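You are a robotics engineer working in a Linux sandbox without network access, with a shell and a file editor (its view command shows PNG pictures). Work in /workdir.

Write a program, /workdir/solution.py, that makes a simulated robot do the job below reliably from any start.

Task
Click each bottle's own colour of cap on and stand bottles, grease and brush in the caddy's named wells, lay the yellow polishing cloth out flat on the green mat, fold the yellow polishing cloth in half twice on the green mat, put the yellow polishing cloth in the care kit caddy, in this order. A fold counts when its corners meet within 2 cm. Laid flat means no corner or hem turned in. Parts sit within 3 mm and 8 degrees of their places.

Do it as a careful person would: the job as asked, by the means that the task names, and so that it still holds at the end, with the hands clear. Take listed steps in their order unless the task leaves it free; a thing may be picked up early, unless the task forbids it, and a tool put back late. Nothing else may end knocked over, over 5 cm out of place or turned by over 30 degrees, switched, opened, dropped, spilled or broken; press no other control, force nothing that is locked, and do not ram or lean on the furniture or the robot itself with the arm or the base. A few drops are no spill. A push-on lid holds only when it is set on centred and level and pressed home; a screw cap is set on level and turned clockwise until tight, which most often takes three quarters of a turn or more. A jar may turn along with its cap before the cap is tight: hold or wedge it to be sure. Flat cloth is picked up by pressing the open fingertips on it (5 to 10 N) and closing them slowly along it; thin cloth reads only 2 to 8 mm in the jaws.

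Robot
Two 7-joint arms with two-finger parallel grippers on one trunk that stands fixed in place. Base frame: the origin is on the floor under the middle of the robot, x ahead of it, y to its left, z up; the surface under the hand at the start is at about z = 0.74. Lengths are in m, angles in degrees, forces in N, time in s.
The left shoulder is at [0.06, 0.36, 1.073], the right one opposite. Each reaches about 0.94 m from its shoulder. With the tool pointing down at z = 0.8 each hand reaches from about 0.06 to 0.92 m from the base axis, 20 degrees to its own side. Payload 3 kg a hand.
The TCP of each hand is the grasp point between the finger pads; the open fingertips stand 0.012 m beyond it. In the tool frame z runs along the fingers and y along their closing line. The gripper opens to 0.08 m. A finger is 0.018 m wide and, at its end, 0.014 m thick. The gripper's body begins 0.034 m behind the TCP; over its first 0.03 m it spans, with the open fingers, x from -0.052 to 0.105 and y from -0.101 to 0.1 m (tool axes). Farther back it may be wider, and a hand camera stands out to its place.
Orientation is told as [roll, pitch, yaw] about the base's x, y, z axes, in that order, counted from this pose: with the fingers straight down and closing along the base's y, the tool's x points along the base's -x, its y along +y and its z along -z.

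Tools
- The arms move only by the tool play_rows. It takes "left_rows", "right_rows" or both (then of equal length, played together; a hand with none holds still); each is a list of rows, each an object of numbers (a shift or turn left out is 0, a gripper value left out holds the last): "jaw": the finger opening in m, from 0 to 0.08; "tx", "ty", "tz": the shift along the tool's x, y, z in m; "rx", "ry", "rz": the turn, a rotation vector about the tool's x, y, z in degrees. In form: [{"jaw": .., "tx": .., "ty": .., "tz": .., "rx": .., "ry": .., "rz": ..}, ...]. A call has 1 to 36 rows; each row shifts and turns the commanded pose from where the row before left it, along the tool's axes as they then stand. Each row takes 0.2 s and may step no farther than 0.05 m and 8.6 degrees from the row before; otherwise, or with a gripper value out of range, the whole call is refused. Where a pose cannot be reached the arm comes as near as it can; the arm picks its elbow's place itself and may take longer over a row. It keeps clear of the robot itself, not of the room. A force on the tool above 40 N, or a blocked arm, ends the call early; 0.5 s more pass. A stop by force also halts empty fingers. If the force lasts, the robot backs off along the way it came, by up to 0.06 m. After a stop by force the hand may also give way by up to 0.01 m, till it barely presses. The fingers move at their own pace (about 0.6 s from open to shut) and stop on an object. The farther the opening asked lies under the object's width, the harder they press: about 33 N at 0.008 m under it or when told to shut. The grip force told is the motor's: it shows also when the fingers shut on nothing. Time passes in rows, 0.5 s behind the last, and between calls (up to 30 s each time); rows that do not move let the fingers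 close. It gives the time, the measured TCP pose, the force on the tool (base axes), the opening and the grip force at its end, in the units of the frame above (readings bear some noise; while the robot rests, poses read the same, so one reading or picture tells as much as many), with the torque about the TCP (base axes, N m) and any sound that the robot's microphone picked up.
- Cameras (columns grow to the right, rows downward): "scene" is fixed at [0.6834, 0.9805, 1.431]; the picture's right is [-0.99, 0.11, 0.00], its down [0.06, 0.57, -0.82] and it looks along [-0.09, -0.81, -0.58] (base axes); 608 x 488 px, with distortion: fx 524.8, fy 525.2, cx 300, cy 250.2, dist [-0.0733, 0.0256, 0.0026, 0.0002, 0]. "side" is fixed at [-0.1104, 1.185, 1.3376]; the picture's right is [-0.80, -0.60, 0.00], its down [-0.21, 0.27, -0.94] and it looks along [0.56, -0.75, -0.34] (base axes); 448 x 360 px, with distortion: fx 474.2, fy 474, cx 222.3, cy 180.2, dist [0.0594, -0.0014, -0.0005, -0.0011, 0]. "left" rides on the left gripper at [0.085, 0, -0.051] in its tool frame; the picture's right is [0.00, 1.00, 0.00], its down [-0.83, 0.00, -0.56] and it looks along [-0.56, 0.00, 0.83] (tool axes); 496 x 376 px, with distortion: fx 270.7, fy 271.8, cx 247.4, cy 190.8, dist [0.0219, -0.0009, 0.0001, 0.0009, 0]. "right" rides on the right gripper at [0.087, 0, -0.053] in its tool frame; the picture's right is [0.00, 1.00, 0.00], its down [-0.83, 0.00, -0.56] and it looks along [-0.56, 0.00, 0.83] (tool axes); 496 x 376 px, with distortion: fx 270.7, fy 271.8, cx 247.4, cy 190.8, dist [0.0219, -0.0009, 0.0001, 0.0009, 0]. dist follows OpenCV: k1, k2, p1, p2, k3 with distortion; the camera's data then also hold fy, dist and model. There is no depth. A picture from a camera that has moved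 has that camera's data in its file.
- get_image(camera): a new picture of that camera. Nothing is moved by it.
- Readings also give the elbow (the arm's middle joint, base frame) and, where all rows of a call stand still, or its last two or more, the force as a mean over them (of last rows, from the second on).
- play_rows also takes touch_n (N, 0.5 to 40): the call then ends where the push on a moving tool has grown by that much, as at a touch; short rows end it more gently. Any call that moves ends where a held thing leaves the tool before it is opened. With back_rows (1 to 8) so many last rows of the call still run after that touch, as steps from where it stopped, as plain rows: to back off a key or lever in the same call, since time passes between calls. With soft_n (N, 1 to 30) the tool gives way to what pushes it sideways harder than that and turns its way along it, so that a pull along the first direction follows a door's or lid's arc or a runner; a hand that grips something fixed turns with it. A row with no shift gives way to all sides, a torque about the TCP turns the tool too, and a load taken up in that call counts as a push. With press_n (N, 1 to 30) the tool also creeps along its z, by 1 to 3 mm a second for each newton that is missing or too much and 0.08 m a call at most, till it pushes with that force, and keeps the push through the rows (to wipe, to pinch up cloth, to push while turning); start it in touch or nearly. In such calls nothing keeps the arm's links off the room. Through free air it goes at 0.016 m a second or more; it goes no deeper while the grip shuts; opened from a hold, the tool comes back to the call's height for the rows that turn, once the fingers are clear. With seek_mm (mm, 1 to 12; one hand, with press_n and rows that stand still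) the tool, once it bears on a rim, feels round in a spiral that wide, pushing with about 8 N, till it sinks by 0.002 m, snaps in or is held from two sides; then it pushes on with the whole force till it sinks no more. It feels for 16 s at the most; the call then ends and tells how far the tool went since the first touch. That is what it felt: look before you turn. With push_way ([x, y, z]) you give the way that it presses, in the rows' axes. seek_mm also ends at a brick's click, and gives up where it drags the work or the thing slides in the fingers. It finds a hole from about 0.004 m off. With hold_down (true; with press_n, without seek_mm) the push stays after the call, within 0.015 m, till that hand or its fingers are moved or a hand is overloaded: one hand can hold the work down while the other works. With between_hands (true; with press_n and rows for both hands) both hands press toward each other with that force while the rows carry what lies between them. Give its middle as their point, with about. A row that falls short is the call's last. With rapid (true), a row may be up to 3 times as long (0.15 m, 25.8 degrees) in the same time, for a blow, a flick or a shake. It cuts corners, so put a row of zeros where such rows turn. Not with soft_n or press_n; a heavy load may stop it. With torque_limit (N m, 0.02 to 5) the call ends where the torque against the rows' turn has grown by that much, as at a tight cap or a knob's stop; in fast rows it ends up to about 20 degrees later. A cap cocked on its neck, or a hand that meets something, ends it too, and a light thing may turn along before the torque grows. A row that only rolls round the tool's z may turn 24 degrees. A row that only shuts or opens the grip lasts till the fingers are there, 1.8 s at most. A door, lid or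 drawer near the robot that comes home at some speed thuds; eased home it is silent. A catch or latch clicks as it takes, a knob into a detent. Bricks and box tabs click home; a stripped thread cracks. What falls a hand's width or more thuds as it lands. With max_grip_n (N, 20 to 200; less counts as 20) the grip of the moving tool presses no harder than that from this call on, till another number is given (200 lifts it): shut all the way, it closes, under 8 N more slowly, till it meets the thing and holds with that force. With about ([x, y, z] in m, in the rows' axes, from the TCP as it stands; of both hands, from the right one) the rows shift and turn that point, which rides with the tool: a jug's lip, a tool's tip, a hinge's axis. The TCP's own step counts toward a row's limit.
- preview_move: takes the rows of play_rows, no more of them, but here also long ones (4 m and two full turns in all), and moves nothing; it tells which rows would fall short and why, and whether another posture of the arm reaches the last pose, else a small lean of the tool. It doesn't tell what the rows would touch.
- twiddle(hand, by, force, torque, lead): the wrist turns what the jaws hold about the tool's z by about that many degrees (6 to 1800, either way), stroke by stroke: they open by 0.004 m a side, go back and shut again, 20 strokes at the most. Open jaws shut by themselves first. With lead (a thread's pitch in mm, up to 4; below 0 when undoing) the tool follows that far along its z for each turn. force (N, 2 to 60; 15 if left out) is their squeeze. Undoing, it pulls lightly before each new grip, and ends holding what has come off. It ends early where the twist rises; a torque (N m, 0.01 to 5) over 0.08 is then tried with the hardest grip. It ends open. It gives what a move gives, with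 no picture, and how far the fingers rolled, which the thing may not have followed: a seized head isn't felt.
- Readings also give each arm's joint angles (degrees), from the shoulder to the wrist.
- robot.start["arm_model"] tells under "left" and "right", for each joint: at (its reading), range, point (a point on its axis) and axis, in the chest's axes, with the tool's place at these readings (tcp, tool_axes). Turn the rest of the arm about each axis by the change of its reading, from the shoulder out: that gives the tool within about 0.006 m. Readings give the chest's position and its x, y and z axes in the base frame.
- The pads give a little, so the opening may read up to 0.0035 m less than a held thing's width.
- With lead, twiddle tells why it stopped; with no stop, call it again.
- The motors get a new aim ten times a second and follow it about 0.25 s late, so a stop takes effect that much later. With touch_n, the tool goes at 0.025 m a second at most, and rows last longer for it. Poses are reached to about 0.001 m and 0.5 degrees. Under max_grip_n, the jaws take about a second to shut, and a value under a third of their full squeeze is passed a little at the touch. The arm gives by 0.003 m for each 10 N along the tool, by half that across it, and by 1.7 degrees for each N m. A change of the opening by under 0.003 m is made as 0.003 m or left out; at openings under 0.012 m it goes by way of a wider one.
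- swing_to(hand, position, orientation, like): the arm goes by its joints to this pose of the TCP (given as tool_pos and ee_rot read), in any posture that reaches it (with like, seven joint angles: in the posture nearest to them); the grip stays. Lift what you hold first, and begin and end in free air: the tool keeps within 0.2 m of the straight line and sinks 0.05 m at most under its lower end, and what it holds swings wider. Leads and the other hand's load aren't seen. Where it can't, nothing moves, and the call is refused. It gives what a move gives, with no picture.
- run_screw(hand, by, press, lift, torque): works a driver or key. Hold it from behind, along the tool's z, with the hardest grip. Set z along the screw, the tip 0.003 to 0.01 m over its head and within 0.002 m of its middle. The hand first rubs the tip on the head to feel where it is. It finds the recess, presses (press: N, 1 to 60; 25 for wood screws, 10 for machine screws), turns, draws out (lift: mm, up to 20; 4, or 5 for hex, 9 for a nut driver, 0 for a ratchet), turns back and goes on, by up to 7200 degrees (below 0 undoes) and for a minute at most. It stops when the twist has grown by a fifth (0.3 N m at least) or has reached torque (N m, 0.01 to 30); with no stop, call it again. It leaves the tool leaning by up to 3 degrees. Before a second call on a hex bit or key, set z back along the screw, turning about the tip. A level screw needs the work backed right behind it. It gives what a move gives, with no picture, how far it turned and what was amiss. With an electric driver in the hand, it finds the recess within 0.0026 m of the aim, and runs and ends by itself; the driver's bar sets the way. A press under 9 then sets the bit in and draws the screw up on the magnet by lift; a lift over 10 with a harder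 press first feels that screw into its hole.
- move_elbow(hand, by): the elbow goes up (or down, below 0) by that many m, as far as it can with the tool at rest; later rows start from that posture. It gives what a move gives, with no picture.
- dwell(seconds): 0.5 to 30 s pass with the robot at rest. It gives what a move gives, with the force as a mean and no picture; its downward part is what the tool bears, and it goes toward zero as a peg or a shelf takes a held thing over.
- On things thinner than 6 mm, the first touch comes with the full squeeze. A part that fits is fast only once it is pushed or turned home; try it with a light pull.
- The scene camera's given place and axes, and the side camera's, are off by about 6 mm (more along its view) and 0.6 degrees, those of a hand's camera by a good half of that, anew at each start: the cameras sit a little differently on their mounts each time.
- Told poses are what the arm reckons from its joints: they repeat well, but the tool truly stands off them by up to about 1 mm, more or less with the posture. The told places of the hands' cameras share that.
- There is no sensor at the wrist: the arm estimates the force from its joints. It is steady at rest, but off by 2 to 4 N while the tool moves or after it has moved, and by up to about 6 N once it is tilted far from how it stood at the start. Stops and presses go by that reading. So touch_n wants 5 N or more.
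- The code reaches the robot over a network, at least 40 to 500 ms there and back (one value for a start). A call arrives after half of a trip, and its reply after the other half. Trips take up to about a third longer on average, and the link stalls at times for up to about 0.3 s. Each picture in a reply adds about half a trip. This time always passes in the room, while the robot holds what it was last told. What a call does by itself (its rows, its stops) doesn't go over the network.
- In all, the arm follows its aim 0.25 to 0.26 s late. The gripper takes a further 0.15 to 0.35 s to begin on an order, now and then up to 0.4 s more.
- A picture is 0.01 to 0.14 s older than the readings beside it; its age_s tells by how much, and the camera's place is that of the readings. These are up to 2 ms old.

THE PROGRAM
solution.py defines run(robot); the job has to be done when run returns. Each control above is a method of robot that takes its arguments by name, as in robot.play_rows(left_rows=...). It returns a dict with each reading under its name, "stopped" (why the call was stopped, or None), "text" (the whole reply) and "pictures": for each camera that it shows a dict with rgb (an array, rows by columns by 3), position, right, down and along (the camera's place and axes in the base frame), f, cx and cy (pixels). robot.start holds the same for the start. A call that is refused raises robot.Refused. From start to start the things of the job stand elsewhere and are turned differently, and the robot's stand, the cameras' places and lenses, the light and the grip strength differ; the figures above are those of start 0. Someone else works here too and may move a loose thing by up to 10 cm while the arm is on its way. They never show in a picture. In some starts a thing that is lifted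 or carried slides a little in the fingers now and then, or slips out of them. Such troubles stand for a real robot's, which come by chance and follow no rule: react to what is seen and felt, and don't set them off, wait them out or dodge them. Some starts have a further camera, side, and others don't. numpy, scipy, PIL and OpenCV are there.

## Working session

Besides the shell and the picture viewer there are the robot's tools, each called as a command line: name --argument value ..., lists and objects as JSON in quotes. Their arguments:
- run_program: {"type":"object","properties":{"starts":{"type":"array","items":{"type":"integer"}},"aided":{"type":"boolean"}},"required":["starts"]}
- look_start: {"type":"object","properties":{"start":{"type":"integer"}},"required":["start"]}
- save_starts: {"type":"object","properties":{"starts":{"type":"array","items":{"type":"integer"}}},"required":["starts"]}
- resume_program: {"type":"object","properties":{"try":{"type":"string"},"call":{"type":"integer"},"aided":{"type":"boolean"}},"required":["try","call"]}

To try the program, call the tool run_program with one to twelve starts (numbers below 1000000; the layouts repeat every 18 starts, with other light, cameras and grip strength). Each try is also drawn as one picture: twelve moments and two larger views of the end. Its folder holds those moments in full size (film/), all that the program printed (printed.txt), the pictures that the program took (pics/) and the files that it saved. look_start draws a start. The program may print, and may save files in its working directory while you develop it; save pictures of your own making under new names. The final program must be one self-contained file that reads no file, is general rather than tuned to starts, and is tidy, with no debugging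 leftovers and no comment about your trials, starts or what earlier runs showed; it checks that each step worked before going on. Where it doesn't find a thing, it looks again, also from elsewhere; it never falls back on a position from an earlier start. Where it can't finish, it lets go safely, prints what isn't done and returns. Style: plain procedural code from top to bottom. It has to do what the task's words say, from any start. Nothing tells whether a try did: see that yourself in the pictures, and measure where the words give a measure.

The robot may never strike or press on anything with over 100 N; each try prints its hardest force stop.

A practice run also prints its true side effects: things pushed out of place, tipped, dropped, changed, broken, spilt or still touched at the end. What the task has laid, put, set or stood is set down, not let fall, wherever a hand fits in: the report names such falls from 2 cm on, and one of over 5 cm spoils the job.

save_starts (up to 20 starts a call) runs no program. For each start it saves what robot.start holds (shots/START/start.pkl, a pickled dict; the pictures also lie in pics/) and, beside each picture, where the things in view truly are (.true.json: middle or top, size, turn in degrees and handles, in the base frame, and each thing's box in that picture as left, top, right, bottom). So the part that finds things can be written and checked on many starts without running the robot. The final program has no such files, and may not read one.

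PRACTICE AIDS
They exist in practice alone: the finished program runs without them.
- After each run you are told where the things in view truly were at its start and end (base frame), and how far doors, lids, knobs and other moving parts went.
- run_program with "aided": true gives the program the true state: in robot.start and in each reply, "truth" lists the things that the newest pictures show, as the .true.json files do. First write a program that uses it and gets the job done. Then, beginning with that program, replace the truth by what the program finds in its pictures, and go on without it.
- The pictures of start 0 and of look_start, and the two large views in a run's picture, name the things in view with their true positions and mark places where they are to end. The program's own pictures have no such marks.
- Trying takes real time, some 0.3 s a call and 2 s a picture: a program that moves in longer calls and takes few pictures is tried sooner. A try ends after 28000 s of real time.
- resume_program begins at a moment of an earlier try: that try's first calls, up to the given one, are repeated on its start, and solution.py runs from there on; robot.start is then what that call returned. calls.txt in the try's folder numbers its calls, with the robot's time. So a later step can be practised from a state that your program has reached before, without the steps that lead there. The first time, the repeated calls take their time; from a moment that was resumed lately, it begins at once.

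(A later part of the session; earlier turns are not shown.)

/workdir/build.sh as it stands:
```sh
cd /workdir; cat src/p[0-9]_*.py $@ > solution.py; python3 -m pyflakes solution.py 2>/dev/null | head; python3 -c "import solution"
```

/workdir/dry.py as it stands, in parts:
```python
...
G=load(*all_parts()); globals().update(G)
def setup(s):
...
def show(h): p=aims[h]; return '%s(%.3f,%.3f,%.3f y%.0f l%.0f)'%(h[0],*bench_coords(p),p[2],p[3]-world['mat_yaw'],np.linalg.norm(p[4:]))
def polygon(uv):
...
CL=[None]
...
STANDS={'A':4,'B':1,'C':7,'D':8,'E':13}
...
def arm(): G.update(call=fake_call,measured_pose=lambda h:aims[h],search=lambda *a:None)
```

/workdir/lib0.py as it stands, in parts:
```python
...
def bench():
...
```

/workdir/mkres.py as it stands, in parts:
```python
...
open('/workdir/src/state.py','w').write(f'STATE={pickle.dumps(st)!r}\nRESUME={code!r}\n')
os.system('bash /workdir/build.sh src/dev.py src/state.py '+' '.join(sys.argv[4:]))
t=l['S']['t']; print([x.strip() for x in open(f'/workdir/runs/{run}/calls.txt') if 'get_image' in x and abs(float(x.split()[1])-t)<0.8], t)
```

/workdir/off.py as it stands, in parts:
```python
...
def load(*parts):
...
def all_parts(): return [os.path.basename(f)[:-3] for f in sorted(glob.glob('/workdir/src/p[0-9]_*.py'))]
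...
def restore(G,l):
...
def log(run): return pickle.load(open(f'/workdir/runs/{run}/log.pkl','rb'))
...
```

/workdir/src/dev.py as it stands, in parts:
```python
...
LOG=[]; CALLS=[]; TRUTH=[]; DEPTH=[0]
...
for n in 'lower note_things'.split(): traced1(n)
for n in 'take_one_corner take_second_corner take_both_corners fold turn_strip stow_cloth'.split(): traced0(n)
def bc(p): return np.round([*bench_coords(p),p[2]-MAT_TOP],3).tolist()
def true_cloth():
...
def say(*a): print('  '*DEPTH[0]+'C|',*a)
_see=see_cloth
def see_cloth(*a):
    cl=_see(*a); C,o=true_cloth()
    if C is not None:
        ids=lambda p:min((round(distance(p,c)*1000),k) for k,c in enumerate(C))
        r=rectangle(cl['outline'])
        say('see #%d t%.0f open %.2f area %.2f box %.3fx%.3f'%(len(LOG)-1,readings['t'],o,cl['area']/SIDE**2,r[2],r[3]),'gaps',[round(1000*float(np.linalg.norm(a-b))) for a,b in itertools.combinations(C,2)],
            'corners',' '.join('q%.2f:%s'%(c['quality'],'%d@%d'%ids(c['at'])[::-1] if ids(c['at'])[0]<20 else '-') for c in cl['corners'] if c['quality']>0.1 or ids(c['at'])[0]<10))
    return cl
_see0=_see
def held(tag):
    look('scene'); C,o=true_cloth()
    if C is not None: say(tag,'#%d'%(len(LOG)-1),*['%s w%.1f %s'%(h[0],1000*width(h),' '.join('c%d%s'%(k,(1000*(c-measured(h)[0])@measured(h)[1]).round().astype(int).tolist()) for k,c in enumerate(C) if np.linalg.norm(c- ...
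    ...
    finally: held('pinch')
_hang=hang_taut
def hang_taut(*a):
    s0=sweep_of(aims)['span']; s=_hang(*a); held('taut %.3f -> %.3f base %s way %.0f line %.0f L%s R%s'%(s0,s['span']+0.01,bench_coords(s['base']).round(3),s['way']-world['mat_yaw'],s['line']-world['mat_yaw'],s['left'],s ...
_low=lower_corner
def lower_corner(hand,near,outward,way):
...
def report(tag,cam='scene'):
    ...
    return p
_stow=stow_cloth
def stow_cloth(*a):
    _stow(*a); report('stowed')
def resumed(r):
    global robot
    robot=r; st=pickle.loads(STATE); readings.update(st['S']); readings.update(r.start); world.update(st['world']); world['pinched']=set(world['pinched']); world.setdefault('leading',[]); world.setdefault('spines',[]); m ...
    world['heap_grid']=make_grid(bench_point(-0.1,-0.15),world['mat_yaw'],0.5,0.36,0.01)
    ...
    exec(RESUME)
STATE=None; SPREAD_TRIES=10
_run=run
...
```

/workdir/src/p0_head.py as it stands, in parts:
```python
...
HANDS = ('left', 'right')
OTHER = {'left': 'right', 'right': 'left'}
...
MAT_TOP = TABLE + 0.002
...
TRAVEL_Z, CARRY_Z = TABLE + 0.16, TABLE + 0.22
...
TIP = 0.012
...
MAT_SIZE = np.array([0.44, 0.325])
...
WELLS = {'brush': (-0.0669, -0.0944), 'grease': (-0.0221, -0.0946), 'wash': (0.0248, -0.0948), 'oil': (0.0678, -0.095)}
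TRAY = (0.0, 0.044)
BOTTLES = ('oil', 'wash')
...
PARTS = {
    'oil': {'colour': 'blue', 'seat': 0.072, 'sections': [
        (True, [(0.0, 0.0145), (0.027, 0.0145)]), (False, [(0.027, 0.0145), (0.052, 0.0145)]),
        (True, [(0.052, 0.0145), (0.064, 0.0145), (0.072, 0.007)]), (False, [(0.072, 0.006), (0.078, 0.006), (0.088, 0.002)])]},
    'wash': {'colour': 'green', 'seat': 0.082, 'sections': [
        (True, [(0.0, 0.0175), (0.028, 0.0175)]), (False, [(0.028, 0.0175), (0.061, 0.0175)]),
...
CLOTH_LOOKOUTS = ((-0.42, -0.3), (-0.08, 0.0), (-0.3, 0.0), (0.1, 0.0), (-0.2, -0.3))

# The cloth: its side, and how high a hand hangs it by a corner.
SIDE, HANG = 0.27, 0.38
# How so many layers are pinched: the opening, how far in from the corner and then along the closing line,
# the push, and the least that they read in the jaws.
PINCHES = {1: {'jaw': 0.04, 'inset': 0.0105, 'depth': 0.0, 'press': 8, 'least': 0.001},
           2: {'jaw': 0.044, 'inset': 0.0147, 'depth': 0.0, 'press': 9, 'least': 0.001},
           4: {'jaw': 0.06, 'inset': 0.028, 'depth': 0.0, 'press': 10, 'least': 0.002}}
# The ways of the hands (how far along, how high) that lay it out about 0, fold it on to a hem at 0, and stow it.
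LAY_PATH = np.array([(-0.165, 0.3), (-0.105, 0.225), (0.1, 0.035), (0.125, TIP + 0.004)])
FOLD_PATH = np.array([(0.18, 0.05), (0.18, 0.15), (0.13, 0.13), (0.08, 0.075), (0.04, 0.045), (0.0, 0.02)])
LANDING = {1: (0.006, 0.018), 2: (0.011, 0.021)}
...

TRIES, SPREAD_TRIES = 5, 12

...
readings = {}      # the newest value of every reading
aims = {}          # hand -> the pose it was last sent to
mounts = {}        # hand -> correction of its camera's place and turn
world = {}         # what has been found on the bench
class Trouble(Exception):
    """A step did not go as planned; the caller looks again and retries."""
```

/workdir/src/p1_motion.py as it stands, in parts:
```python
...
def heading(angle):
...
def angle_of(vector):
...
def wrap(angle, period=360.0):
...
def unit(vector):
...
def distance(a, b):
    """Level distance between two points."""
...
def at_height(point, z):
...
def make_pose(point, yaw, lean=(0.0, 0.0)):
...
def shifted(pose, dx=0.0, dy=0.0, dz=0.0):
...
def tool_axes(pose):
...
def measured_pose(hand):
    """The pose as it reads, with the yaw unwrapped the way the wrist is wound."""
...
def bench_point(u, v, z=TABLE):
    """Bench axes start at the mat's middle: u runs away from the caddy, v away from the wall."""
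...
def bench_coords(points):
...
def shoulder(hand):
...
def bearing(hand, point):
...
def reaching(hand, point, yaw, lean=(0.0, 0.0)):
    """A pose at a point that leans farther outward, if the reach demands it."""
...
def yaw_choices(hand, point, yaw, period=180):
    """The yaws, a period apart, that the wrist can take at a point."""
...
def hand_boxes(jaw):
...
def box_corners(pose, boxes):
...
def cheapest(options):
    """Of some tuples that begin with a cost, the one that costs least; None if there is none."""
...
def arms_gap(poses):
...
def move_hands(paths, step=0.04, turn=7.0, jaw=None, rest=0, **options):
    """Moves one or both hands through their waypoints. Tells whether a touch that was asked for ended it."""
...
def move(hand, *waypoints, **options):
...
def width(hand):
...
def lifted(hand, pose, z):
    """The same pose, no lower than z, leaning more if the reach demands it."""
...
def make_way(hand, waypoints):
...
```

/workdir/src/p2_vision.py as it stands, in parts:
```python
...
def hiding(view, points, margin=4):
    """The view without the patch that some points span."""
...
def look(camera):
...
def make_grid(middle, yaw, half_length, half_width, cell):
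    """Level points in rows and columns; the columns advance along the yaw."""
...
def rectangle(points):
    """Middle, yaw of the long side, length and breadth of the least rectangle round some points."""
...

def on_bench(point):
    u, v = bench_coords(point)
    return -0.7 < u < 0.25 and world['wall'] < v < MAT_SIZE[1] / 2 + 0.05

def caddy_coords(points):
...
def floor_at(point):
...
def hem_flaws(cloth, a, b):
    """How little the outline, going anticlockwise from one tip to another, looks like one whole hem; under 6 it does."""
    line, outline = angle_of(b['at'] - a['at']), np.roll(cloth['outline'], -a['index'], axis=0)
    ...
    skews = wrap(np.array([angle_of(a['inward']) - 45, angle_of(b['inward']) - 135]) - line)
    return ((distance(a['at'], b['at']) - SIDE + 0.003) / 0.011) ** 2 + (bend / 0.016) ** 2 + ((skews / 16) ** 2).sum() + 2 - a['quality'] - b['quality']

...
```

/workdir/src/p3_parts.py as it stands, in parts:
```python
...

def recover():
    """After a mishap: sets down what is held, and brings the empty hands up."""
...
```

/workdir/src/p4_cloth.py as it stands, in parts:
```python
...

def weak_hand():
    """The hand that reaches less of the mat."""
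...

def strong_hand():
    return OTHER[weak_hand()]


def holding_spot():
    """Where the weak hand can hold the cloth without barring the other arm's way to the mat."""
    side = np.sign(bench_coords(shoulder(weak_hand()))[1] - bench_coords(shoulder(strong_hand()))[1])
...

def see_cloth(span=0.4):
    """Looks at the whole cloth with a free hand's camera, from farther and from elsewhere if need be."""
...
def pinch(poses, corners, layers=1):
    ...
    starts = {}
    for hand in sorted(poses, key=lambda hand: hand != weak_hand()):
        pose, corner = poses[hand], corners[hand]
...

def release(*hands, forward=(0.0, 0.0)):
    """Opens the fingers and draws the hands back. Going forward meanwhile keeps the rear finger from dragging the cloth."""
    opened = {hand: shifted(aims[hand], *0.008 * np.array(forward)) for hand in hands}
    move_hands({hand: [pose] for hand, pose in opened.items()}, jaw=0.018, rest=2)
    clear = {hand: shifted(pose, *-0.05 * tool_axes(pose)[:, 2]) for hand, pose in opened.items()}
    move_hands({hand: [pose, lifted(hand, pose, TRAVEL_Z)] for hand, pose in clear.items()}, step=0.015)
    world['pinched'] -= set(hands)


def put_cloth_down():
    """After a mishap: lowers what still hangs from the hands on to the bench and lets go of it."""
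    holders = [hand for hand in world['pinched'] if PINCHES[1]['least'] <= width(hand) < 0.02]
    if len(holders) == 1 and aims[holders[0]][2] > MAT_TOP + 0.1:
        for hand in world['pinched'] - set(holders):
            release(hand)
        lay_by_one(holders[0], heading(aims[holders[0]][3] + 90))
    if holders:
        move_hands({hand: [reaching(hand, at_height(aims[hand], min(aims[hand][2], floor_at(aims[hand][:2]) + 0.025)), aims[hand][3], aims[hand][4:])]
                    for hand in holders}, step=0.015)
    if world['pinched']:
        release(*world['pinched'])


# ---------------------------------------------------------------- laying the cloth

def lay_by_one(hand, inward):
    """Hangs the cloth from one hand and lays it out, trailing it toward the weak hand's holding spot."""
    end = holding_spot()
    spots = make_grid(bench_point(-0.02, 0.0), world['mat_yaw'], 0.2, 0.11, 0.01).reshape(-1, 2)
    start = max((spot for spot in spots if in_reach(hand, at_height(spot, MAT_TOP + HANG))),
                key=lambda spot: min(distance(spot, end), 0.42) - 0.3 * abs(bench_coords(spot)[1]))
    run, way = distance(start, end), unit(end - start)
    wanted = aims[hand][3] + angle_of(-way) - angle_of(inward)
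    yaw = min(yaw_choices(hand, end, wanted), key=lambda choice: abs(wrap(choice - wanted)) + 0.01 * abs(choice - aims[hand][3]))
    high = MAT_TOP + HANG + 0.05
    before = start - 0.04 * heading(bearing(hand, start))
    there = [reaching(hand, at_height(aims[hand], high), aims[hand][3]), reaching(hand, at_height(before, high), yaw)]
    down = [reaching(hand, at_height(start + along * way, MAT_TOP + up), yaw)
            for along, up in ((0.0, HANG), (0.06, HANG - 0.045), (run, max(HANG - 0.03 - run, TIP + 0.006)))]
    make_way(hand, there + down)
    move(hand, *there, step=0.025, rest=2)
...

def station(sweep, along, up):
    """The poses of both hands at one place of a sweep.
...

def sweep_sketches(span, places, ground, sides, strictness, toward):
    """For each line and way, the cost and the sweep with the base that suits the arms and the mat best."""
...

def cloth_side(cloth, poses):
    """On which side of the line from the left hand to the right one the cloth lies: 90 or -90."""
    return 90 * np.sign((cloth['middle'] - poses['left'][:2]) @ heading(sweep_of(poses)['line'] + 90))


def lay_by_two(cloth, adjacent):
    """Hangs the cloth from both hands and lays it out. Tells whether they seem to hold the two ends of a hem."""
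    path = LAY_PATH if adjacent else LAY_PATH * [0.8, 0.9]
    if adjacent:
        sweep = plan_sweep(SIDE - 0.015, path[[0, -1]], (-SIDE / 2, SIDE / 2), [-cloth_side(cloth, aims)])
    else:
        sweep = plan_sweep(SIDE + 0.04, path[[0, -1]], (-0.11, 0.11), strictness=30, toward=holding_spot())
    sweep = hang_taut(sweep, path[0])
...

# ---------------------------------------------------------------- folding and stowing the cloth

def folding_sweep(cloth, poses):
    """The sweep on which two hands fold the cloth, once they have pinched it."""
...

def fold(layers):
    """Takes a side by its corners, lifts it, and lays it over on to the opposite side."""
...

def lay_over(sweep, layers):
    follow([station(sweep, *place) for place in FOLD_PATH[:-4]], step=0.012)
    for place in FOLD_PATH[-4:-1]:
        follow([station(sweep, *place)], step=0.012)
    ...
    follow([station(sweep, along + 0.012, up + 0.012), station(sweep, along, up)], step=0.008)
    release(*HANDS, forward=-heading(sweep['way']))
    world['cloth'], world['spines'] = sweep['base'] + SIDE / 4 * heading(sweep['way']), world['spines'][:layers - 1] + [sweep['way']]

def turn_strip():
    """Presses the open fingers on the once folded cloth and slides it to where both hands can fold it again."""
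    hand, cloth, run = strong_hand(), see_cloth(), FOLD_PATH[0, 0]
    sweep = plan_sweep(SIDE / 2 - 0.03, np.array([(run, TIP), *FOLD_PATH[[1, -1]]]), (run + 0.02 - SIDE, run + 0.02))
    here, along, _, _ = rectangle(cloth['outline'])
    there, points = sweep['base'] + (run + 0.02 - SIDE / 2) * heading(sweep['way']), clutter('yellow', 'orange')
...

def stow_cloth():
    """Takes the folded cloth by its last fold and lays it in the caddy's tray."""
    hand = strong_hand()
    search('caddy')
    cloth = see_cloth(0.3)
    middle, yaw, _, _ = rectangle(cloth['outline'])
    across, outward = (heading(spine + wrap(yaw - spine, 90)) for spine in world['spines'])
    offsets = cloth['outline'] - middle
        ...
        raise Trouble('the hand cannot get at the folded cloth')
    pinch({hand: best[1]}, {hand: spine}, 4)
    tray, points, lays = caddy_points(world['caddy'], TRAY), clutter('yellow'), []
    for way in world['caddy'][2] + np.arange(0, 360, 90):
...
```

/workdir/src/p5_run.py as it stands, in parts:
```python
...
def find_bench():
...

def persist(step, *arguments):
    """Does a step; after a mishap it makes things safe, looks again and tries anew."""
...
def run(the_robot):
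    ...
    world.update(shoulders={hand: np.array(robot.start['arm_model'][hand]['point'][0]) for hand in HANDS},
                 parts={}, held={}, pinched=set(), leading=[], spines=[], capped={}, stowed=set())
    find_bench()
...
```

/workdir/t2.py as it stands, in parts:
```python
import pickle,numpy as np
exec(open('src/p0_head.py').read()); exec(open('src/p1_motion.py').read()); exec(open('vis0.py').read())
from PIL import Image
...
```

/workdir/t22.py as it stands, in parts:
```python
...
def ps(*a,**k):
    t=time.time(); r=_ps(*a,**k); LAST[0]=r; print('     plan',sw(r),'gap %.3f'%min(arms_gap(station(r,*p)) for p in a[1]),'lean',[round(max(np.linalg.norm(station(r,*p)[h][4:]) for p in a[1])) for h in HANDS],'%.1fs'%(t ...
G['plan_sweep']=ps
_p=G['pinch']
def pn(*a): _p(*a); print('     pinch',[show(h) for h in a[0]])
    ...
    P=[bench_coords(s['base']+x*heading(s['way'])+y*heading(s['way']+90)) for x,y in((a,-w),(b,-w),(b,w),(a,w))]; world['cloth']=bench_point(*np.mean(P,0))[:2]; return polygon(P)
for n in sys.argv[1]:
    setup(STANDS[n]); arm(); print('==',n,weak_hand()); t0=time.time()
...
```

View /workdir/v/a.png

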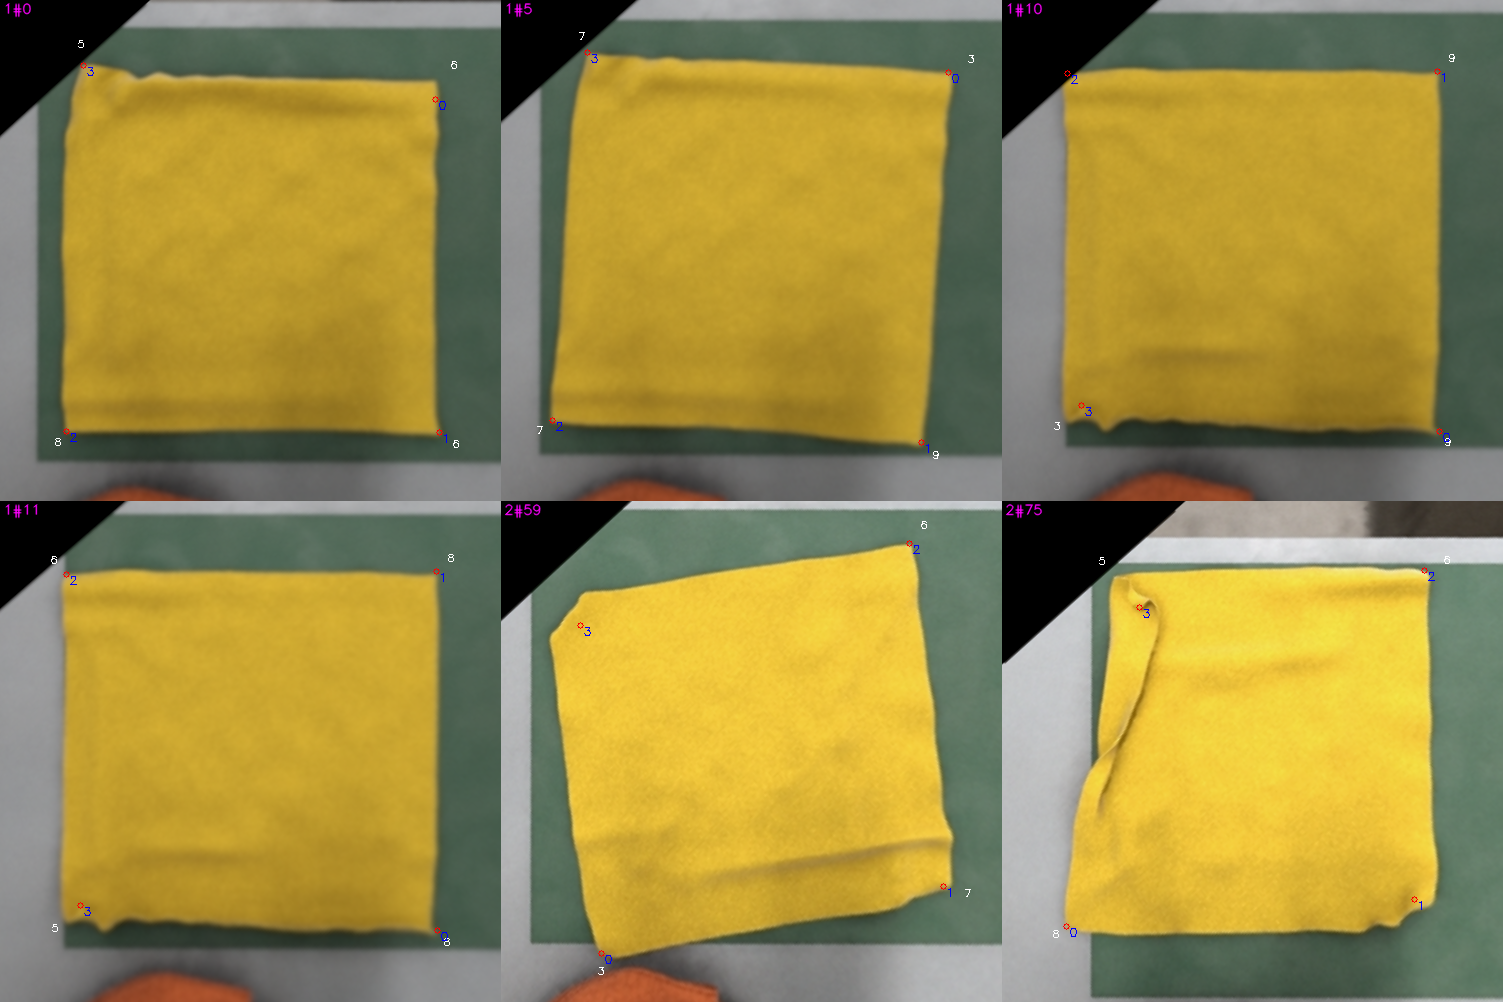

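```bash
cd /workdir && ls -la --time-style=full-iso runs/053_start2/pics | awk '{print $7,$9}' | sed -n '4p;6p' ; python3 - <<'E'
p='src/p4_cloth.py'; s=open(p).read()
def cut(a,b): return s[s.index(a):s.index(b)]
s=s.replace(cut("def weak_hand():","def see_cloth("),'''def strong_hand():
    """The hand that reaches more of the mat."""
    return min(HANDS, key=lambda hand: distance(world['mat'], shoulder(hand)))


''')
s=s.replace("sorted(poses, key=lambda hand: hand != weak_hand())","sorted(poses, key=lambda hand: hand == strong_hand())")
s=s.replace(cut("def release(","def station("),'''def release(*hands, forward=(0.0, 0.0)):
    """Opens the fingers and draws the hands back, after going some way forward: the rear finger then smooths the pinched edge out."""
    ahead = 0.008 * unit(np.array(forward))
    move_hands({hand: [shifted(aims[hand], *ahead)] for hand in hands}, jaw=0.018, rest=2)
    swept = {hand: shifted(aims[hand], *(forward - ahead)) for hand in hands}
    clear = {hand: shifted(pose, *-0.05 * tool_axes(pose)[:, 2]) for hand, pose in swept.items()}
    move_hands({hand: [swept[hand], clear[hand], lifted(hand, clear[hand], TRAVEL_Z)] for hand in hands}, step=0.012)
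    world['pinched'] -= set(hands)


def put_cloth_down():
    """After a mishap: lays what still hangs from the hands on the bench and lets go of it."""
    holders = [hand for hand in world['pinched'] if PINCHES[1]['least'] <= width(hand) < 0.02]
    if any(aims[hand][2] > MAT_TOP + 0.07 or not on_bench(aims[hand], 0.0) for hand in holders):
        keeper = 'right' if 'right' in holders else 'left'
        if OTHER[keeper] in world['pinched']:
            release(OTHER[keeper])
        drag_by_one(keeper)
    elif holders:
        move_hands({hand: [make_pose(at_height(aims[hand], min(aims[hand][2], floor_at(aims[hand][:2]) + 0.025)), aims[hand][3], aims[hand][4:])]
                    for hand in holders}, step=0.015)
    if world['pinched']:
        release(*world['pinched'])


# ---------------------------------------------------------------- laying the cloth

def drag_by_one(hand):
    """Hangs the cloth from one hand in front of the bench and drags it up over the edge. It trails out as a kite."""
    places = [bench_point(0.0, -along, MAT_TOP + up) for along, up in KITE_PATH]
    lanes = [max(u for u in np.arange(-0.4, -0.159, 0.005) if distance(place + bench_point(u, 0.0) - bench_point(0.0, 0.0), shoulder('right')) < reach)
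             for place, reach in zip(places, (0.77, 0.81, 0.83, 0.83, 0.79))]
    points, options = clutter('yellow', 'orange'), []
    for yaw in yaw_choices(hand, bench_point(-0.2, 0.0), world['mat_yaw'], 15):
        path = [reaching(hand, bench_point(u, -along, MAT_TOP + up), yaw) for u, (along, up) in zip(lanes, KITE_PATH)]
        cost = abs(wrap(yaw - world['mat_yaw'] - 15, 180)) / 20 + abs(yaw - bearing(hand, path[-1])) / 100
        options.append((cost + strain(hand, list(np.linspace(path[-2], path[-1], 8)) + path, points), path))
    if not cheapest(options):
        raise Trouble('the hand has no way to lay the cloth')
    path = [reaching(hand, at_height(aims[hand], MAT_TOP + KITE_PATH[0, 1] + 0.04), aims[hand][3]), *cheapest(options)[1]]
    make_way(hand, path)
    move(hand, *path[:2], step=0.03, rest=1)
    check_pinches([hand])
    move(hand, *path[2:4], step=0.025)
    move(hand, *path[4:], step=0.018)
    world['cloth'], world['leading'] = (path[-1][:2] + path[-2][:2]) / 2, [path[-1][:2]]
    check_pinches([hand])


''')
s=s.replace(cut("def sweep_sketches(","# ---------------------------------------------------------------- folding and stowing"),'''def edge_sketches(span, skew):
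    """Sweeps that drag the cloth up over the bench's front edge, the right hand leading by some skew; each with a cost."""
    end, line = bench_point(0.022 - MAT_SIZE[0] / 2, -EDGE_PATH[-1, 0])[:2], wrap(world['mat_yaw'] + skew - 90) - 90
    for slant in (0, 8, 16):
        way = world['mat_yaw'] - 90 + slant
        yield slant / 40, {'base': end - span / 2 * heading(line) - EDGE_PATH[-1, 0] * heading(way), 'way': way, 'line': line, 'span': span}


def open_sketches(span, places, ground):
    """For each line and way, the cost and the sweep whose base suits the arms best, with a stretch of its way lying on the mat."""
    bases = make_grid(bench_point(-0.08, 0.0), world['mat_yaw'], 0.15, 0.15, 0.006).reshape(-1, 2)
    natural = angle_of(sum(heading(bearing(hand, bench_point(-0.1, 0.0))) for hand in HANDS)) - 90
    for line, side in itertools.product(natural + wrap(world['mat_yaw'] + np.arange(0, 360, 10) - natural), (90, -90)):
        way, across = heading(line + side), heading(line)
        patch = bases[:, None] + [along * way + aside * (span / 2 + 0.01) * across for along in ground for aside in (-1, 1)]
        costs = 300 * np.maximum(np.abs(bench_coords(patch)) + 0.006 - MAT_SIZE / 2, 0).max(axis=(1, 2))
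        for hand, aside in zip(HANDS, (-1, 1)):
            spots = bases[:, None] + np.outer(places[:, 0], way) + aside * span / 2 * across
            far = np.linalg.norm(spots - shoulder(hand)[:2], axis=2).max(axis=1)
            costs += far + 25 * np.maximum(far - 0.79, 0) + 1000 * np.maximum(far - 0.885, 0)
            costs += 40 * np.maximum(*(brushing(spots + end * way, places[:, 1]).max(axis=1) for end in (-0.1, 0.1)))
        if abs(line - natural) < 80:
            yield costs.min(), {'base': bases[costs.argmin()], 'way': line + side, 'line': line, 'span': span}


def plan_sweep(sketches, places):
    """The best of some sketched sweeps, with the grips in which the arms pass its places (along, up); None if they can't."""
    points, now, plans = clutter('yellow', 'orange'), sweep_of(aims) if world['pinched'] else None, []
    for cost, sketch in sorted(sketches, key=lambda sketch: sketch[0])[:14]:
        grips = []
        for hand in HANDS:
            options = []
            for grip in itertools.product(range(-360, 541, 180), (0, 6, 12, 18, 24)):
                poses = [station({**sketch, 'left': grip, 'right': grip}, *place)[hand] for place in places] \\
                    if -230 < (sketch['line'] + grip[0] - bearing(hand, sketch['base'])) * (1 if hand == 'left' else -1) < 135 else []
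                if poses and np.isfinite(strain(hand, poses, points)):
                    change = np.abs(grip - now[hand]) @ [1 / 20, 1 / 8] if now else grip[1] / 20
                    options.append((change + strain(hand, poses, points), np.array(grip, float), poses))
            grips.append(options)
        for left, right in itertools.product(*grips):
            crowded = max(crowding({'left': a, 'right': b}) for a, b in zip(left[2], right[2]))
            turn = abs(sketch['line'] - now['line']) / 60 if now else 0
            plans.append((cost + left[0] + right[0] + crowded + turn, {**sketch, 'left': left[1], 'right': right[1]}))
    return cheapest(plans) and cheapest(plans)[1]


def follow(stations, **options):
    move_hands({hand: [poses[hand] for poses in stations] for hand in HANDS}, **options)
    check_pinches()


def lay_by_two(skew=0.0):
    """Hangs the cloth from both hands and drags it out on the mat, over the bench's edge if the arms can do that."""
    now, path = sweep_of(aims), EDGE_PATH
    sweep = plan_sweep(edge_sketches(now['span'], skew), path)
    if sweep is None:
        path = OPEN_PATH
        sweep = plan_sweep(open_sketches(now['span'], path[[0, -1]], (-SIDE / 2, SIDE / 2)), path[[0, -1]])
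    if sweep is None:
        raise Trouble('the arms have no way to lay the cloth')
    goal = {**sweep, 'base': sweep['base'] + path[0, 0] * heading(sweep['way']), 'way': 0.0}
    follow([station({key: now[key] + share * (goal[key] - now[key]) for key in now}, 0.0, up * path[0, 1])
            for share, up in ((0.1, 0.4), (0.25, 0.7), (0.45, 0.95), (0.6, 1.0), (0.8, 1.0), (1.0, 1.0))], step=0.025, rest=2)
    follow([station(sweep, *place) for place in path[1:]], step=0.018)
    world['cloth'], world['leading'] = sweep['base'], [aims[hand][:2] for hand in HANDS]
    release(*HANDS, forward=0.04 * heading(sweep['way']))


# ---------------------------------------------------------------- spreading the cloth

def lies_flat(cloth):
    """Whether the cloth is a full square with four sharp corners, all of it on the mat."""
    tips = np.array([tip['at'] for tip in box_tips(cloth)])
    sharp = all(any(corner['quality'] > 0.2 and distance(corner['at'], tip) < 0.008 for corner in cloth['corners']) for tip in tips)
    full = np.linalg.norm(tips - np.roll(tips, 1, axis=0), axis=1).min() > SIDE - 0.006 and cloth['area'] > SIDE ** 2
    return sharp and full and (np.abs(bench_coords(cloth['outline'])) < MAT_SIZE / 2 + 0.008).all()


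def just_held(corner):
    return any(distance(corner['at'], place) < 0.06 for place in world['leading'])


def whole_hems(cloth):
    """The pairs of tips that look like the two ends of a hem, each with its flaws; those that were just held count as flawed."""
    hems = [(hem_flaws(cloth, *ends), ends) for ends in itertools.permutations(cloth['corners'], 2)]
    return [(flaws + 2 * sum(map(just_held, ends)), ends) for flaws, ends in hems if flaws < 5]


def lay_by_hem(cloth):
    """Lays the cloth out by the two corners of a hem. Tells whether it shows one that the hands can take."""
    best = cheapest((flaws + cost / 3, poses, {'left': left, 'right': right}) for flaws, ends in whole_hems(cloth)
                    for left, right in (ends, ends[::-1]) for cost, poses in pair_options(left, right, 30))
    if best:
        pinch(*best[1:])
        lay_by_two()
    return bool(best)


def lay_by_corner(cloth):
    """Takes the tip that is likeliest to be a corner and drags the cloth out by it. The right hand keeps its hold."""
    best = cheapest((cost / 6 - 3 * corner['quality'] - 10 * distance(corner['at'], cloth['middle']) + 2 * just_held(corner) + (hand == 'left'),
                     hand, pose, corner) for corner in cloth['corners'] for hand in HANDS
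                    for cost, pose in pinch_options(hand, corner, angle_of(corner['inward']), 75))
    if best is None:
        raise Trouble('no hand can get at the cloth')
    _, hand, pose, corner = best
    pinch({hand: pose}, {hand: corner})
    drag_by_one(hand)
    if hand == 'left':
        release(hand)


def lay_by_side(cloth):
    """While the right hand holds the kite's head, takes one of its side tips and lays it out by both: that frees a whole hem."""
    held, outline = aims['right'][:2], cloth['outline']
    tail = outline[np.linalg.norm(outline - held, axis=1).argmax()]
    options = []
    for side in (90, -90) if distance(tail, held) > KITE_LENGTH and not whole_hems(cloth) else ():
        outward = heading(angle_of(tail - held) + side)
        tip = tip_of(outline[np.linalg.norm(outline - held, axis=1) > 0.22], tail, outward, 1.0)
        corner = {'at': tip, 'inward': -outward}
        options += [(cost + crowding({'left': pose, 'right': aims['right']}) - 30 * (tip - held) @ outward, pose, corner)
                    for cost, pose in pinch_options('left', corner, angle_of(tip - held) + 90, 45)]
    if cheapest(options):
        _, pose, corner = cheapest(options)
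        pinch({'left': pose}, {'left': corner})
        lay_by_two(20.0)
    else:
        release('right')


def spread(cloth):
    """Takes one step toward a flat cloth. A hem that didn't open the cloth out isn't tried again."""
    fruitless = world['by hem'] and cloth['area'] < 0.75 * SIDE ** 2
    world['by hem'] = False
    if world['pinched']:
        lay_by_side(cloth)
    elif not fruitless and lay_by_hem(cloth):
        world['by hem'] = True
    else:
        lay_by_corner(cloth)


''')
s=s.replace("def folding_sweep(",'''def cloth_side(cloth, poses):
    """On which side of the line from the left hand to the right one the cloth lies: 90 or -90."""
    return 90 * np.sign((cloth['middle'] - poses['left'][:2]) @ heading(sweep_of(poses)['line'] + 90))


def is_folded(cloth, folds):
    """Whether the outline is the full rectangle that so many good folds leave."""
    _, _, length, breadth = rectangle(cloth['outline'])
    return abs(length - SIDE / folds - 0.012) < 0.022 and abs(breadth - SIDE / 2 - 0.008) < 0.018 and cloth['area'] > 0.84 * length * breadth


def folding_sweep(''')
s=s.replace(cut("def fold(layers):","def lay_over("),'''def fold(cloth, layers):
    """Takes a side by its corners, lifts it, and lays it over on to the opposite side. Tells whether the hands can get at one."""
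    points, tips = clutter('yellow', 'orange'), box_tips(cloth)
    sides = [(tips[k], tips[(k + 1) % 4]) for k in range(0, 4, layers)]
    best = cheapest((cost + folding_cost(cloth, poses, points), poses, {'left': left, 'right': right})
                    for side in sides for left, right in (side, side[::-1]) for cost, poses in pair_options(left, right, 0, layers))
    if best:
        pinch(*best[1:], layers)
        lay_over(folding_sweep(cloth, aims), layers)
    return bool(best)


''')
s=s.replace('''def lay_over(sweep, layers):
''','''def lay_over(sweep, layers):
    """Carries the pinched side over, correcting the aim on the way by the corners that it is to meet."""
''')
s=s.replace("release(*HANDS, forward=-heading(sweep['way']))","release(*HANDS, forward=-0.008 * heading(sweep['way']))")
s=s.replace('''def turn_strip():''','''def turn_strip(cloth):''').replace('''    hand, cloth, run = strong_hand(), see_cloth(), FOLD_PATH[0, 0]
    sweep = plan_sweep(SIDE / 2 - 0.03, np.array([(run, TIP), *FOLD_PATH[[1, -1]]]), (run + 0.02 - SIDE, run + 0.02))
''','''    hand, run = strong_hand(), FOLD_PATH[0, 0]
    places = np.array([(run, TIP), *FOLD_PATH[[1, -1]]])
    sweep = plan_sweep(open_sketches(SIDE / 2 - 0.03, places, (run + 0.02 - SIDE, run + 0.02)), places)
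    if sweep is None:
        raise Trouble('the arms have no way to fold the cloth again')
''')
s=s.replace('''def stow_cloth():''','''def stow_cloth(cloth):''').replace('''    search('caddy')
    cloth = see_cloth(0.3)
    middle, yaw, _, _ = rectangle(cloth['outline'])
    across,''','''    middle, yaw, _, _ = rectangle(cloth['outline'])
    across,''')
s=s.replace('''    pinch({hand: best[1]}, {hand: spine}, 4)
''','''    eye = world['eye']
    search('caddy')
    pinch({hand: best[1]}, {hand: spine}, 4)
''').replace("    eye = world['eye']\n","")
s=s.replace('''    release(hand)
    world['cloth'] = tray
''','''    release(hand)
    world['cloth'], world['spines'] = tray, [spine + path[0][3] - best[1][3] for spine in world['spines']]


def in_tray(cloth):
    return (np.abs(caddy_coords(cloth['outline']) - TRAY) < 0.095).all()


def cloth_step():
    """Looks at the cloth and does what it calls for next. Tells whether it lies folded in the tray."""
    cloth = see_cloth(0.3 if len(world['spines']) == 2 else 0.4)
    if world['spines'] and not is_folded(cloth, len(world['spines'])):
        print('The fold is not good enough; the cloth is spread out again.')
        world['spines'], world['leading'] = [], []
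    if len(world['spines']) == 2:
        if in_tray(cloth):
            return True
        stow_cloth(cloth)
    elif world['spines']:
        if not fold(cloth, 2):
            turn_strip(cloth)
    elif world['pinched'] or not (lies_flat(cloth) and fold(cloth, 1)):
        spread(cloth)
    return False
''')
open(p,'w').write(s)

p='src/p0_head.py'; s=open(p).read()
s=s.replace(cut("# The cloth: its side","# How so many"),'''# The cloth: its side, and how far it must trail behind a hand to be held near a corner.
SIDE, KITE_LENGTH = 0.27, 0.3
''')
s=s.replace(cut("# The ways of the hands","FOLD_PATH"),'''# The ways of the hands, as pairs of how far along and how high. They lay the cloth out about 0: from in front of
# the bench by one hand or by two, or else from over the bench. Then they fold it on to a hem at 0, and stow it about 0.
KITE_PATH = np.array([(-0.22, 0.42), (-0.23, 0.3), (-0.23, 0.12), (-0.16, 0.05), (0.14, 0.028)])
EDGE_PATH = np.array([(-0.22, 0.29), (-0.22, 0.12), (-0.16, 0.05), (0.08, 0.035), (0.11, 0.02)])
OPEN_PATH = np.array([(-0.2, 0.3), (-0.2, 0.265), (-0.12, 0.24), (-0.04, 0.19), (0.04, 0.11), (0.09, 0.04), (0.11, 0.02)])
''')
s=s.replace("TRIES, SPREAD_TRIES = 5, 12","TRIES, CLOTH_STEPS = 5, 30")
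open(p,'w').write(s)

p='src/p2_vision.py'; s=open(p).read()
s=s.replace('''def on_bench(point):
    u, v = bench_coords(point)
    return -0.7 < u < 0.25 and world['wall'] < v < MAT_SIZE[1] / 2 + 0.05''','''def on_bench(point, beyond=0.05):
    u, v = bench_coords(point)
    return -0.7 < u < 0.25 and world['wall'] < v < MAT_SIZE[1] / 2 + beyond''')
s=s.replace("(distance(a['at'], b['at']) - SIDE + 0.003) / 0.011","(distance(a['at'], b['at']) - SIDE) / 0.012").replace("; under 6 it does","; under 5 it does")
open(p,'w').write(s)

p='src/p5_run.py'; s=open(p).read()
s=s[:s.index("def persist(")]+'''def make_safe():
    """Recovers from a mishap, also from one that happens meanwhile."""
    for _ in range(3):
        try:
            return recover()
        except Trouble as trouble:
            print(f'While making things safe: {trouble}.')
            back_off()


def persist(step, *arguments):
    """Does a step; after a mishap it makes things safe, looks again and tries anew."""
    for attempt in range(TRIES):
        try:
            if attempt and loose_parts():
                search('caddy', *loose_parts())
            return step(*arguments)
        except Trouble as trouble:
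            print(f'A step went wrong: {trouble}.')
            make_safe()
    raise Trouble('the same step went wrong too often')


def pack_cloth():
    persist(find_mat_closely)
    world['cloth'] = bench_point(*CLOTH_LOOKOUTS[0])[:2]
    if not any(persist(cloth_step) for _ in range(CLOTH_STEPS)):
        raise Trouble('the cloth would not lie as it should')
    world['stowed'].add('cloth')


def undone():
    folds = len(world['spines'])
    return ([f'cap the {bottle} bottle' for bottle in BOTTLES if not world['capped'].get(bottle)]
            + [f'stand the {name} in its well' for name in WELLS if name not in world['stowed']]
            + ['lay the cloth flat and fold it', 'fold the cloth again'][folds:] + ['put the cloth in the caddy'] * ('cloth' not in world['stowed']))


def run(the_robot):
    global robot
    robot = the_robot
    readings.update(robot.start)
    aims.update({hand: measured_pose(hand) for hand in HANDS})
    mounts.clear()
    world.clear()
    world.update({'shoulders': {hand: np.array(robot.start['arm_model'][hand]['point'][0]) for hand in HANDS}, 'parts': {}, 'held': {},
                  'capped': {}, 'stowed': set(), 'pinched': set(), 'leading': [], 'by hem': False, 'spines': []})
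    try:
        find_bench()
        persist(search, 'caddy', *PARTS)
        for hand in HANDS:
            persist(calibrate, hand)
        for bottle in BOTTLES:
            persist(click_cap, bottle)
        for name in WELLS:
            persist(stand_in_well, name)
        pack_cloth()
    except Trouble as trouble:
        make_safe()
        print(f'Gave up, as {trouble}. Not done: ' + '; '.join(undone()) + '.')
'''
open(p,'w').write(s)

p='src/p3_parts.py'; s=open(p).read()
s=s.replace('''def recover():''','''def back_off():
    """Parts the hands a little and raises them, the left one first, in case the arms hinder each other."""
    for hand in HANDS:
        try:
            move(hand, lifted(hand, shifted(aims[hand], *0.03 * unit((shoulder(hand) - shoulder(OTHER[hand]))[:2])), aims[hand][2] + 0.04), step=0.015)
        except Trouble as trouble:
            print(f'The {hand} arm could not back off: {trouble}.')


def recover():''')
open(p,'w').write(s)
E
grep -n "weak_hand\|holding_spot\|HANG\|LAY_PATH\|SPREAD_TRIES\|stowed'\]" src/p*.py | cut -c1-170
```

```text
00:00:00.000000000 174_right.json
00:00:00.000000000 176_right.json
src/p3_parts.py:44:        world['parts'].update({name: well_place(name) for name in world['stowed']})
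src/p3_parts.py:47:        gone = name in world['stowed'] or name in [held[0] for held in world['held'].values()]
src/p3_parts.py:53:        if name in world['parts'] and (name in seen or name in world['stowed']):
src/p3_parts.py:238:        near = [bottle for bottle in BOTTLES if bottle != name and bottle not in world['stowed']
src/p3_parts.py:300:    world['stowed'].add(name)
src/p3_parts.py:305:        world['stowed'].remove(name)
src/p5_run.py:24:    return [name for name in PARTS if name not in world['stowed'] and not (name.endswith(' cap') and world['capped'].get(name[:-4]))]
src/p5_run.py:55:    world['stowed'].add('cloth')
src/p5_run.py:61:            + [f'stand the {name} in its well' for name in WELLS if name not in world['stowed']]
src/p5_run.py:62:            + ['lay the cloth flat and fold it', 'fold the cloth again'][folds:] + ['put the cloth in the caddy'] * ('cloth' not in world['stowed']))
```

```bash
cd /workdir && python3 - <<'E'
p='src/p5_run.py'; s=open(p).read()
s=s.replace("    world['stowed'].add('cloth')\n","").replace("""            + ['lay the cloth flat and fold it', 'fold the cloth again'][folds:] + ['put the cloth in the caddy'] * ('cloth' not in world['stowed']))""","""            + ['lay the cloth flat and fold it', 'fold the cloth again', 'put the cloth in the caddy'][len(world['spines']):])""").replace("    folds = len(world['spines'])\n","")
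open(p,'w').write(s)
p='src/dev.py'; s=open(p).read()
def cut(a,b): return s[s.index(a):s.index(b)]
s=s.replace("'take_one_corner take_second_corner take_both_corners fold turn_strip stow_cloth'","'lay_by_corner lay_by_side turn_strip stow_cloth'")
s=s.replace(cut("_see=see_cloth","_see0=_see"),'''_see=see_cloth
def see_cloth(*a):
    cl=_see(*a); C,o=true_cloth()
    if readings['t']>TMAX: raise SystemError('time')
    if C is not None:
        ids=lambda p:min((round(distance(p,c)*1000),k) for k,c in enumerate(C))
        r=rectangle(cl['outline']); T=np.array([t['at'] for t in box_tips(cl)]); g=[round(1000*float(np.linalg.norm(a-b))) for a,b in itertools.combinations(C,2)]
        more='gaps %s'%g if world['spines'] else 'sides %s off %s z %s %s'%((1000*np.linalg.norm(T-np.roll(T,1,0),axis=1)).round().astype(int),[ids(t)[0] for t in T],(1000*(C[[ids(t)[1] for t in T],2]-MAT_TOP)).round().astype(int),'FLAT' if lies_flat(cl) else '') if o>0.85 else 'hems '+' '.join('%.1f%s'%(f,'TF'[max(ids(e['at'])[0] for e in ends)>12]) for f,ends in whole_hems(cl))
        say('see #%d t%.0f open %.2f area %.2f %.0fx%.0f'%(len(LOG)-1,readings['t'],o,cl['area']/SIDE**2,1000*r[2],1000*r[3]),more)
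    return cl
TMAX=850
''')
s=s.replace(cut("_hang=hang_taut","_low=lower_corner"),'''_plan=plan_sweep
def plan_sweep(sk,places):
    s=_plan(sk,places)
    if s: say('sweep span %.3f base %s way %.0f line %.0f L%s R%s gap %.3f'%(s['span'],bench_coords(s['base']).round(2),s['way']-world['mat_yaw'],s['line']-world['mat_yaw'],s['left'].astype(int),s['right'].astype(int),min(arms_gap(station(s,*p)) for p in places)))
    return s
''')
s=s.replace("def stow_cloth(*a):\n    _stow(*a); report('stowed')\n","").replace("_stow=stow_cloth\n","")
s=s.replace("world.setdefault('leading',[]);","world.setdefault('leading',[]); world.setdefault('by hem',False);").replace("STATE=None; SPREAD_TRIES=10","STATE=None")
s=s.replace("def held(tag):\n    look('scene'); C,o=true_cloth()","def held(tag):\n    look('scene'); C,o=true_cloth()")
open(p,'w').write(s)
s=open('dry.py').read()
s=s.replace("leading=[], spines=[],","leading=[], spines=[], **{'by hem':False},")
open('dry.py','w').write(s)
s=open('t22.py').read()
s=s[:s.index("for n in sys.argv[1]:")].replace("r=_ps(*a,**k); LAST[0]=r; print(","r=_ps(*a,**k)\n    if r is None: print('     no plan'); return r\n    LAST[0]=r; print(")+'''def ccw(P):
    P=np.array(P); return P if cv2.contourArea(P.astype(np.float32),True)>0 else P[::-1]
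_rel=G['release']; HELD={}
def rel(*h,**k): HELD.update({x:bench_coords(aims[x]) for x in h}); _rel(*h,**k)
G['release']=rel
for n in sys.argv[1]:
    setup(STANDS[n]); arm(); print('==',n); t0=time.time()
    try:
        world['cloth']=bench_point(-0.42,-0.3)[:2]
        CL[0]=polygon([(-0.424,-0.441),(-0.36,-0.36),(-0.369,-0.22),(-0.414,-0.199),(-0.479,-0.278)])
        cloth_step(); print('  laid',show('left'),show('right'),list(world['pinched']))
        a=bench_coords(aims['right']); d=unit(bench_coords(world['cloth'])-a); e=np.array([-d[1],d[0]])
        CL[0]=polygon(ccw([a,a+0.24*d-0.11*e,a+0.34*d,a+0.24*d+0.11*e])); cloth_step(); print('  side',show('left'),show('right'),list(world['pinched']))
        a,b=HELD['right'],HELD['left']; w=-heading(LAST[0]['way']-world['mat_yaw']); x=unit(b-a); sg=np.sign(x[0]*w[1]-x[1]*w[0]); x=heading(angle_of(x)-20*sg); y=heading(angle_of(x)+90*sg)
        CL[0]=polygon(ccw([a,a+0.272*x+0.1*y,a+0.272*(x+y),a+0.272*y])); print('  ',[(round(f,1),[bench_coords(c['at']).round(2) for c in e]) for f,e in whole_hems(CL[0])]); cloth_step(); print('  hem',world['by hem'])
        CL[0]=rect(LAST[0],-0.137,0.137,0.137); print('  relay',lay_by_hem(see_cloth()))
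        CL[0]=rect(LAST[0],-0.137,0.137,0.137); print('  fold1',lies_flat(CL[0])); cloth_step()
        CL[0]=rect(LAST[0],-0.0,0.14,0.14); print('  turn'); cloth_step(); print('    ',show(strong_hand()))
        if len(world['spines'])==1: CL[0]=rect(LAST[0],0.2-0.275,0.2,0.0675); print('  fold2'); cloth_step()
        CL[0]=rect(LAST[0],-0.0,0.145,0.07); print('  stow',world['spines']); cloth_step(); print('    ',show(strong_hand()))
    except Trouble as e: print('  TROUBLE',e)
    print('  time',round(time.time()-t0,1))
'''
open('t22.py','w').write(s)
E
bash build.sh src/dev.py; python3 t22.py BE 2>&1 | cut -c1-210
```

```text
== B
     pinch ['r(-0.413,-0.209,0.794 y28 l0)']
  laid l(-0.106,0.543,1.100 y15 l0) r(-0.200,-0.140,0.770 y15 l1) ['right']
     ['rel', 'release'] ['right'] arms -0.005 room 0.049 over 0.000 r(-0.201,-0.140,0.900 y15 l1)
  side l(-0.207,0.033,1.060 y-57 l10) r(-0.201,-0.140,0.900 y15 l1) []
Traceback (most recent call last):
  File "/workdir/t22.py", line 35, in <module>
    a,b=HELD['right'],HELD['left']; w=-heading(LAST[0]['way']-world['mat_yaw']); x=unit(b-a); sg=np.sign(x[0]*w[1]-x[1]*w[0]); x=heading(angle_of(x)-20*sg); y=heading(angle_of(x)+90*sg)
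                      ~~~~^^^^^^^^
KeyError: 'left'
```

```bash
cd /workdir && python3 - <<'E'
from off import *
G=load(*all_parts()); globals().update(G)
L=log('053_start2')
for k in (4,6,8,10):
    l=L[k]; v=restore(G,l); note_heaps(v)
    for hand in world['pinched']: v=hiding(v,box_corners(aims[hand],hand_boxes(0.0)))
    cl=find_cloth(v); world['leading']=[]
    held,outline=aims['right'][:2],cl['outline']; tail=outline[np.linalg.norm(outline-held,axis=1).argmax()]
    print(k,round(distance(tail,held),3),[round(f,1) for f,_ in whole_hems(cl)],aims['right'][3]-world['mat_yaw'])
    for side in (90,-90):
        outward=heading(angle_of(tail-held)+side); tip=tip_of(outline[np.linalg.norm(outline-held,axis=1)>0.2],tail,outward,1.0); c={'at':tip,'inward':-outward}
        o=[(cost+crowding({'left':p,'right':aims['right']}),p) for cost,p in pinch_options('left',c,angle_of(tip-held)+90,45)]; b=cheapest(o)
        print('  ',bench_coords(tip).round(3),round(distance(tip,held),3),len(o),b and (round(b[0],1),round(b[1][3]-world['mat_yaw']),b[1][4:].round(),round(arms_gap({'left':b[1],'right':aims['right']}),3)))
E
```

```text
4 0.307 [] 180.05306923854462
   [-0.334  0.073] 0.241 34 (np.float64(2.2), -62, array([ 0., -0.]), 0.04)
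   [-0.109  0.027] 0.2 47 (np.float64(0.8), -124, array([ 0., -0.]), 0.042)
6 0.301 [] 0.05306923854464429
   [-0.312  0.039] 0.201 0 None
   [-0.087  0.043] 0.227 84 (np.float64(0.8), -126, array([ 0., -0.]), 0.068)
8 0.289 [] -89.94693076145535
   [-0.333  0.038] 0.211 9 (np.float64(3.6), -58, array([12., -3.]), 0.043)
   [-0.126  0.038] 0.201 44 (np.float64(0.7), -118, array([ 0., -0.]), 0.041)
10 0.293 [] 90.05306923854457
   [-0.301  0.043] 0.2 0 None
   [-0.095  0.053] 0.23 87 (np.float64(0.8), -123, array([ 0., -0.]), 0.072)
```

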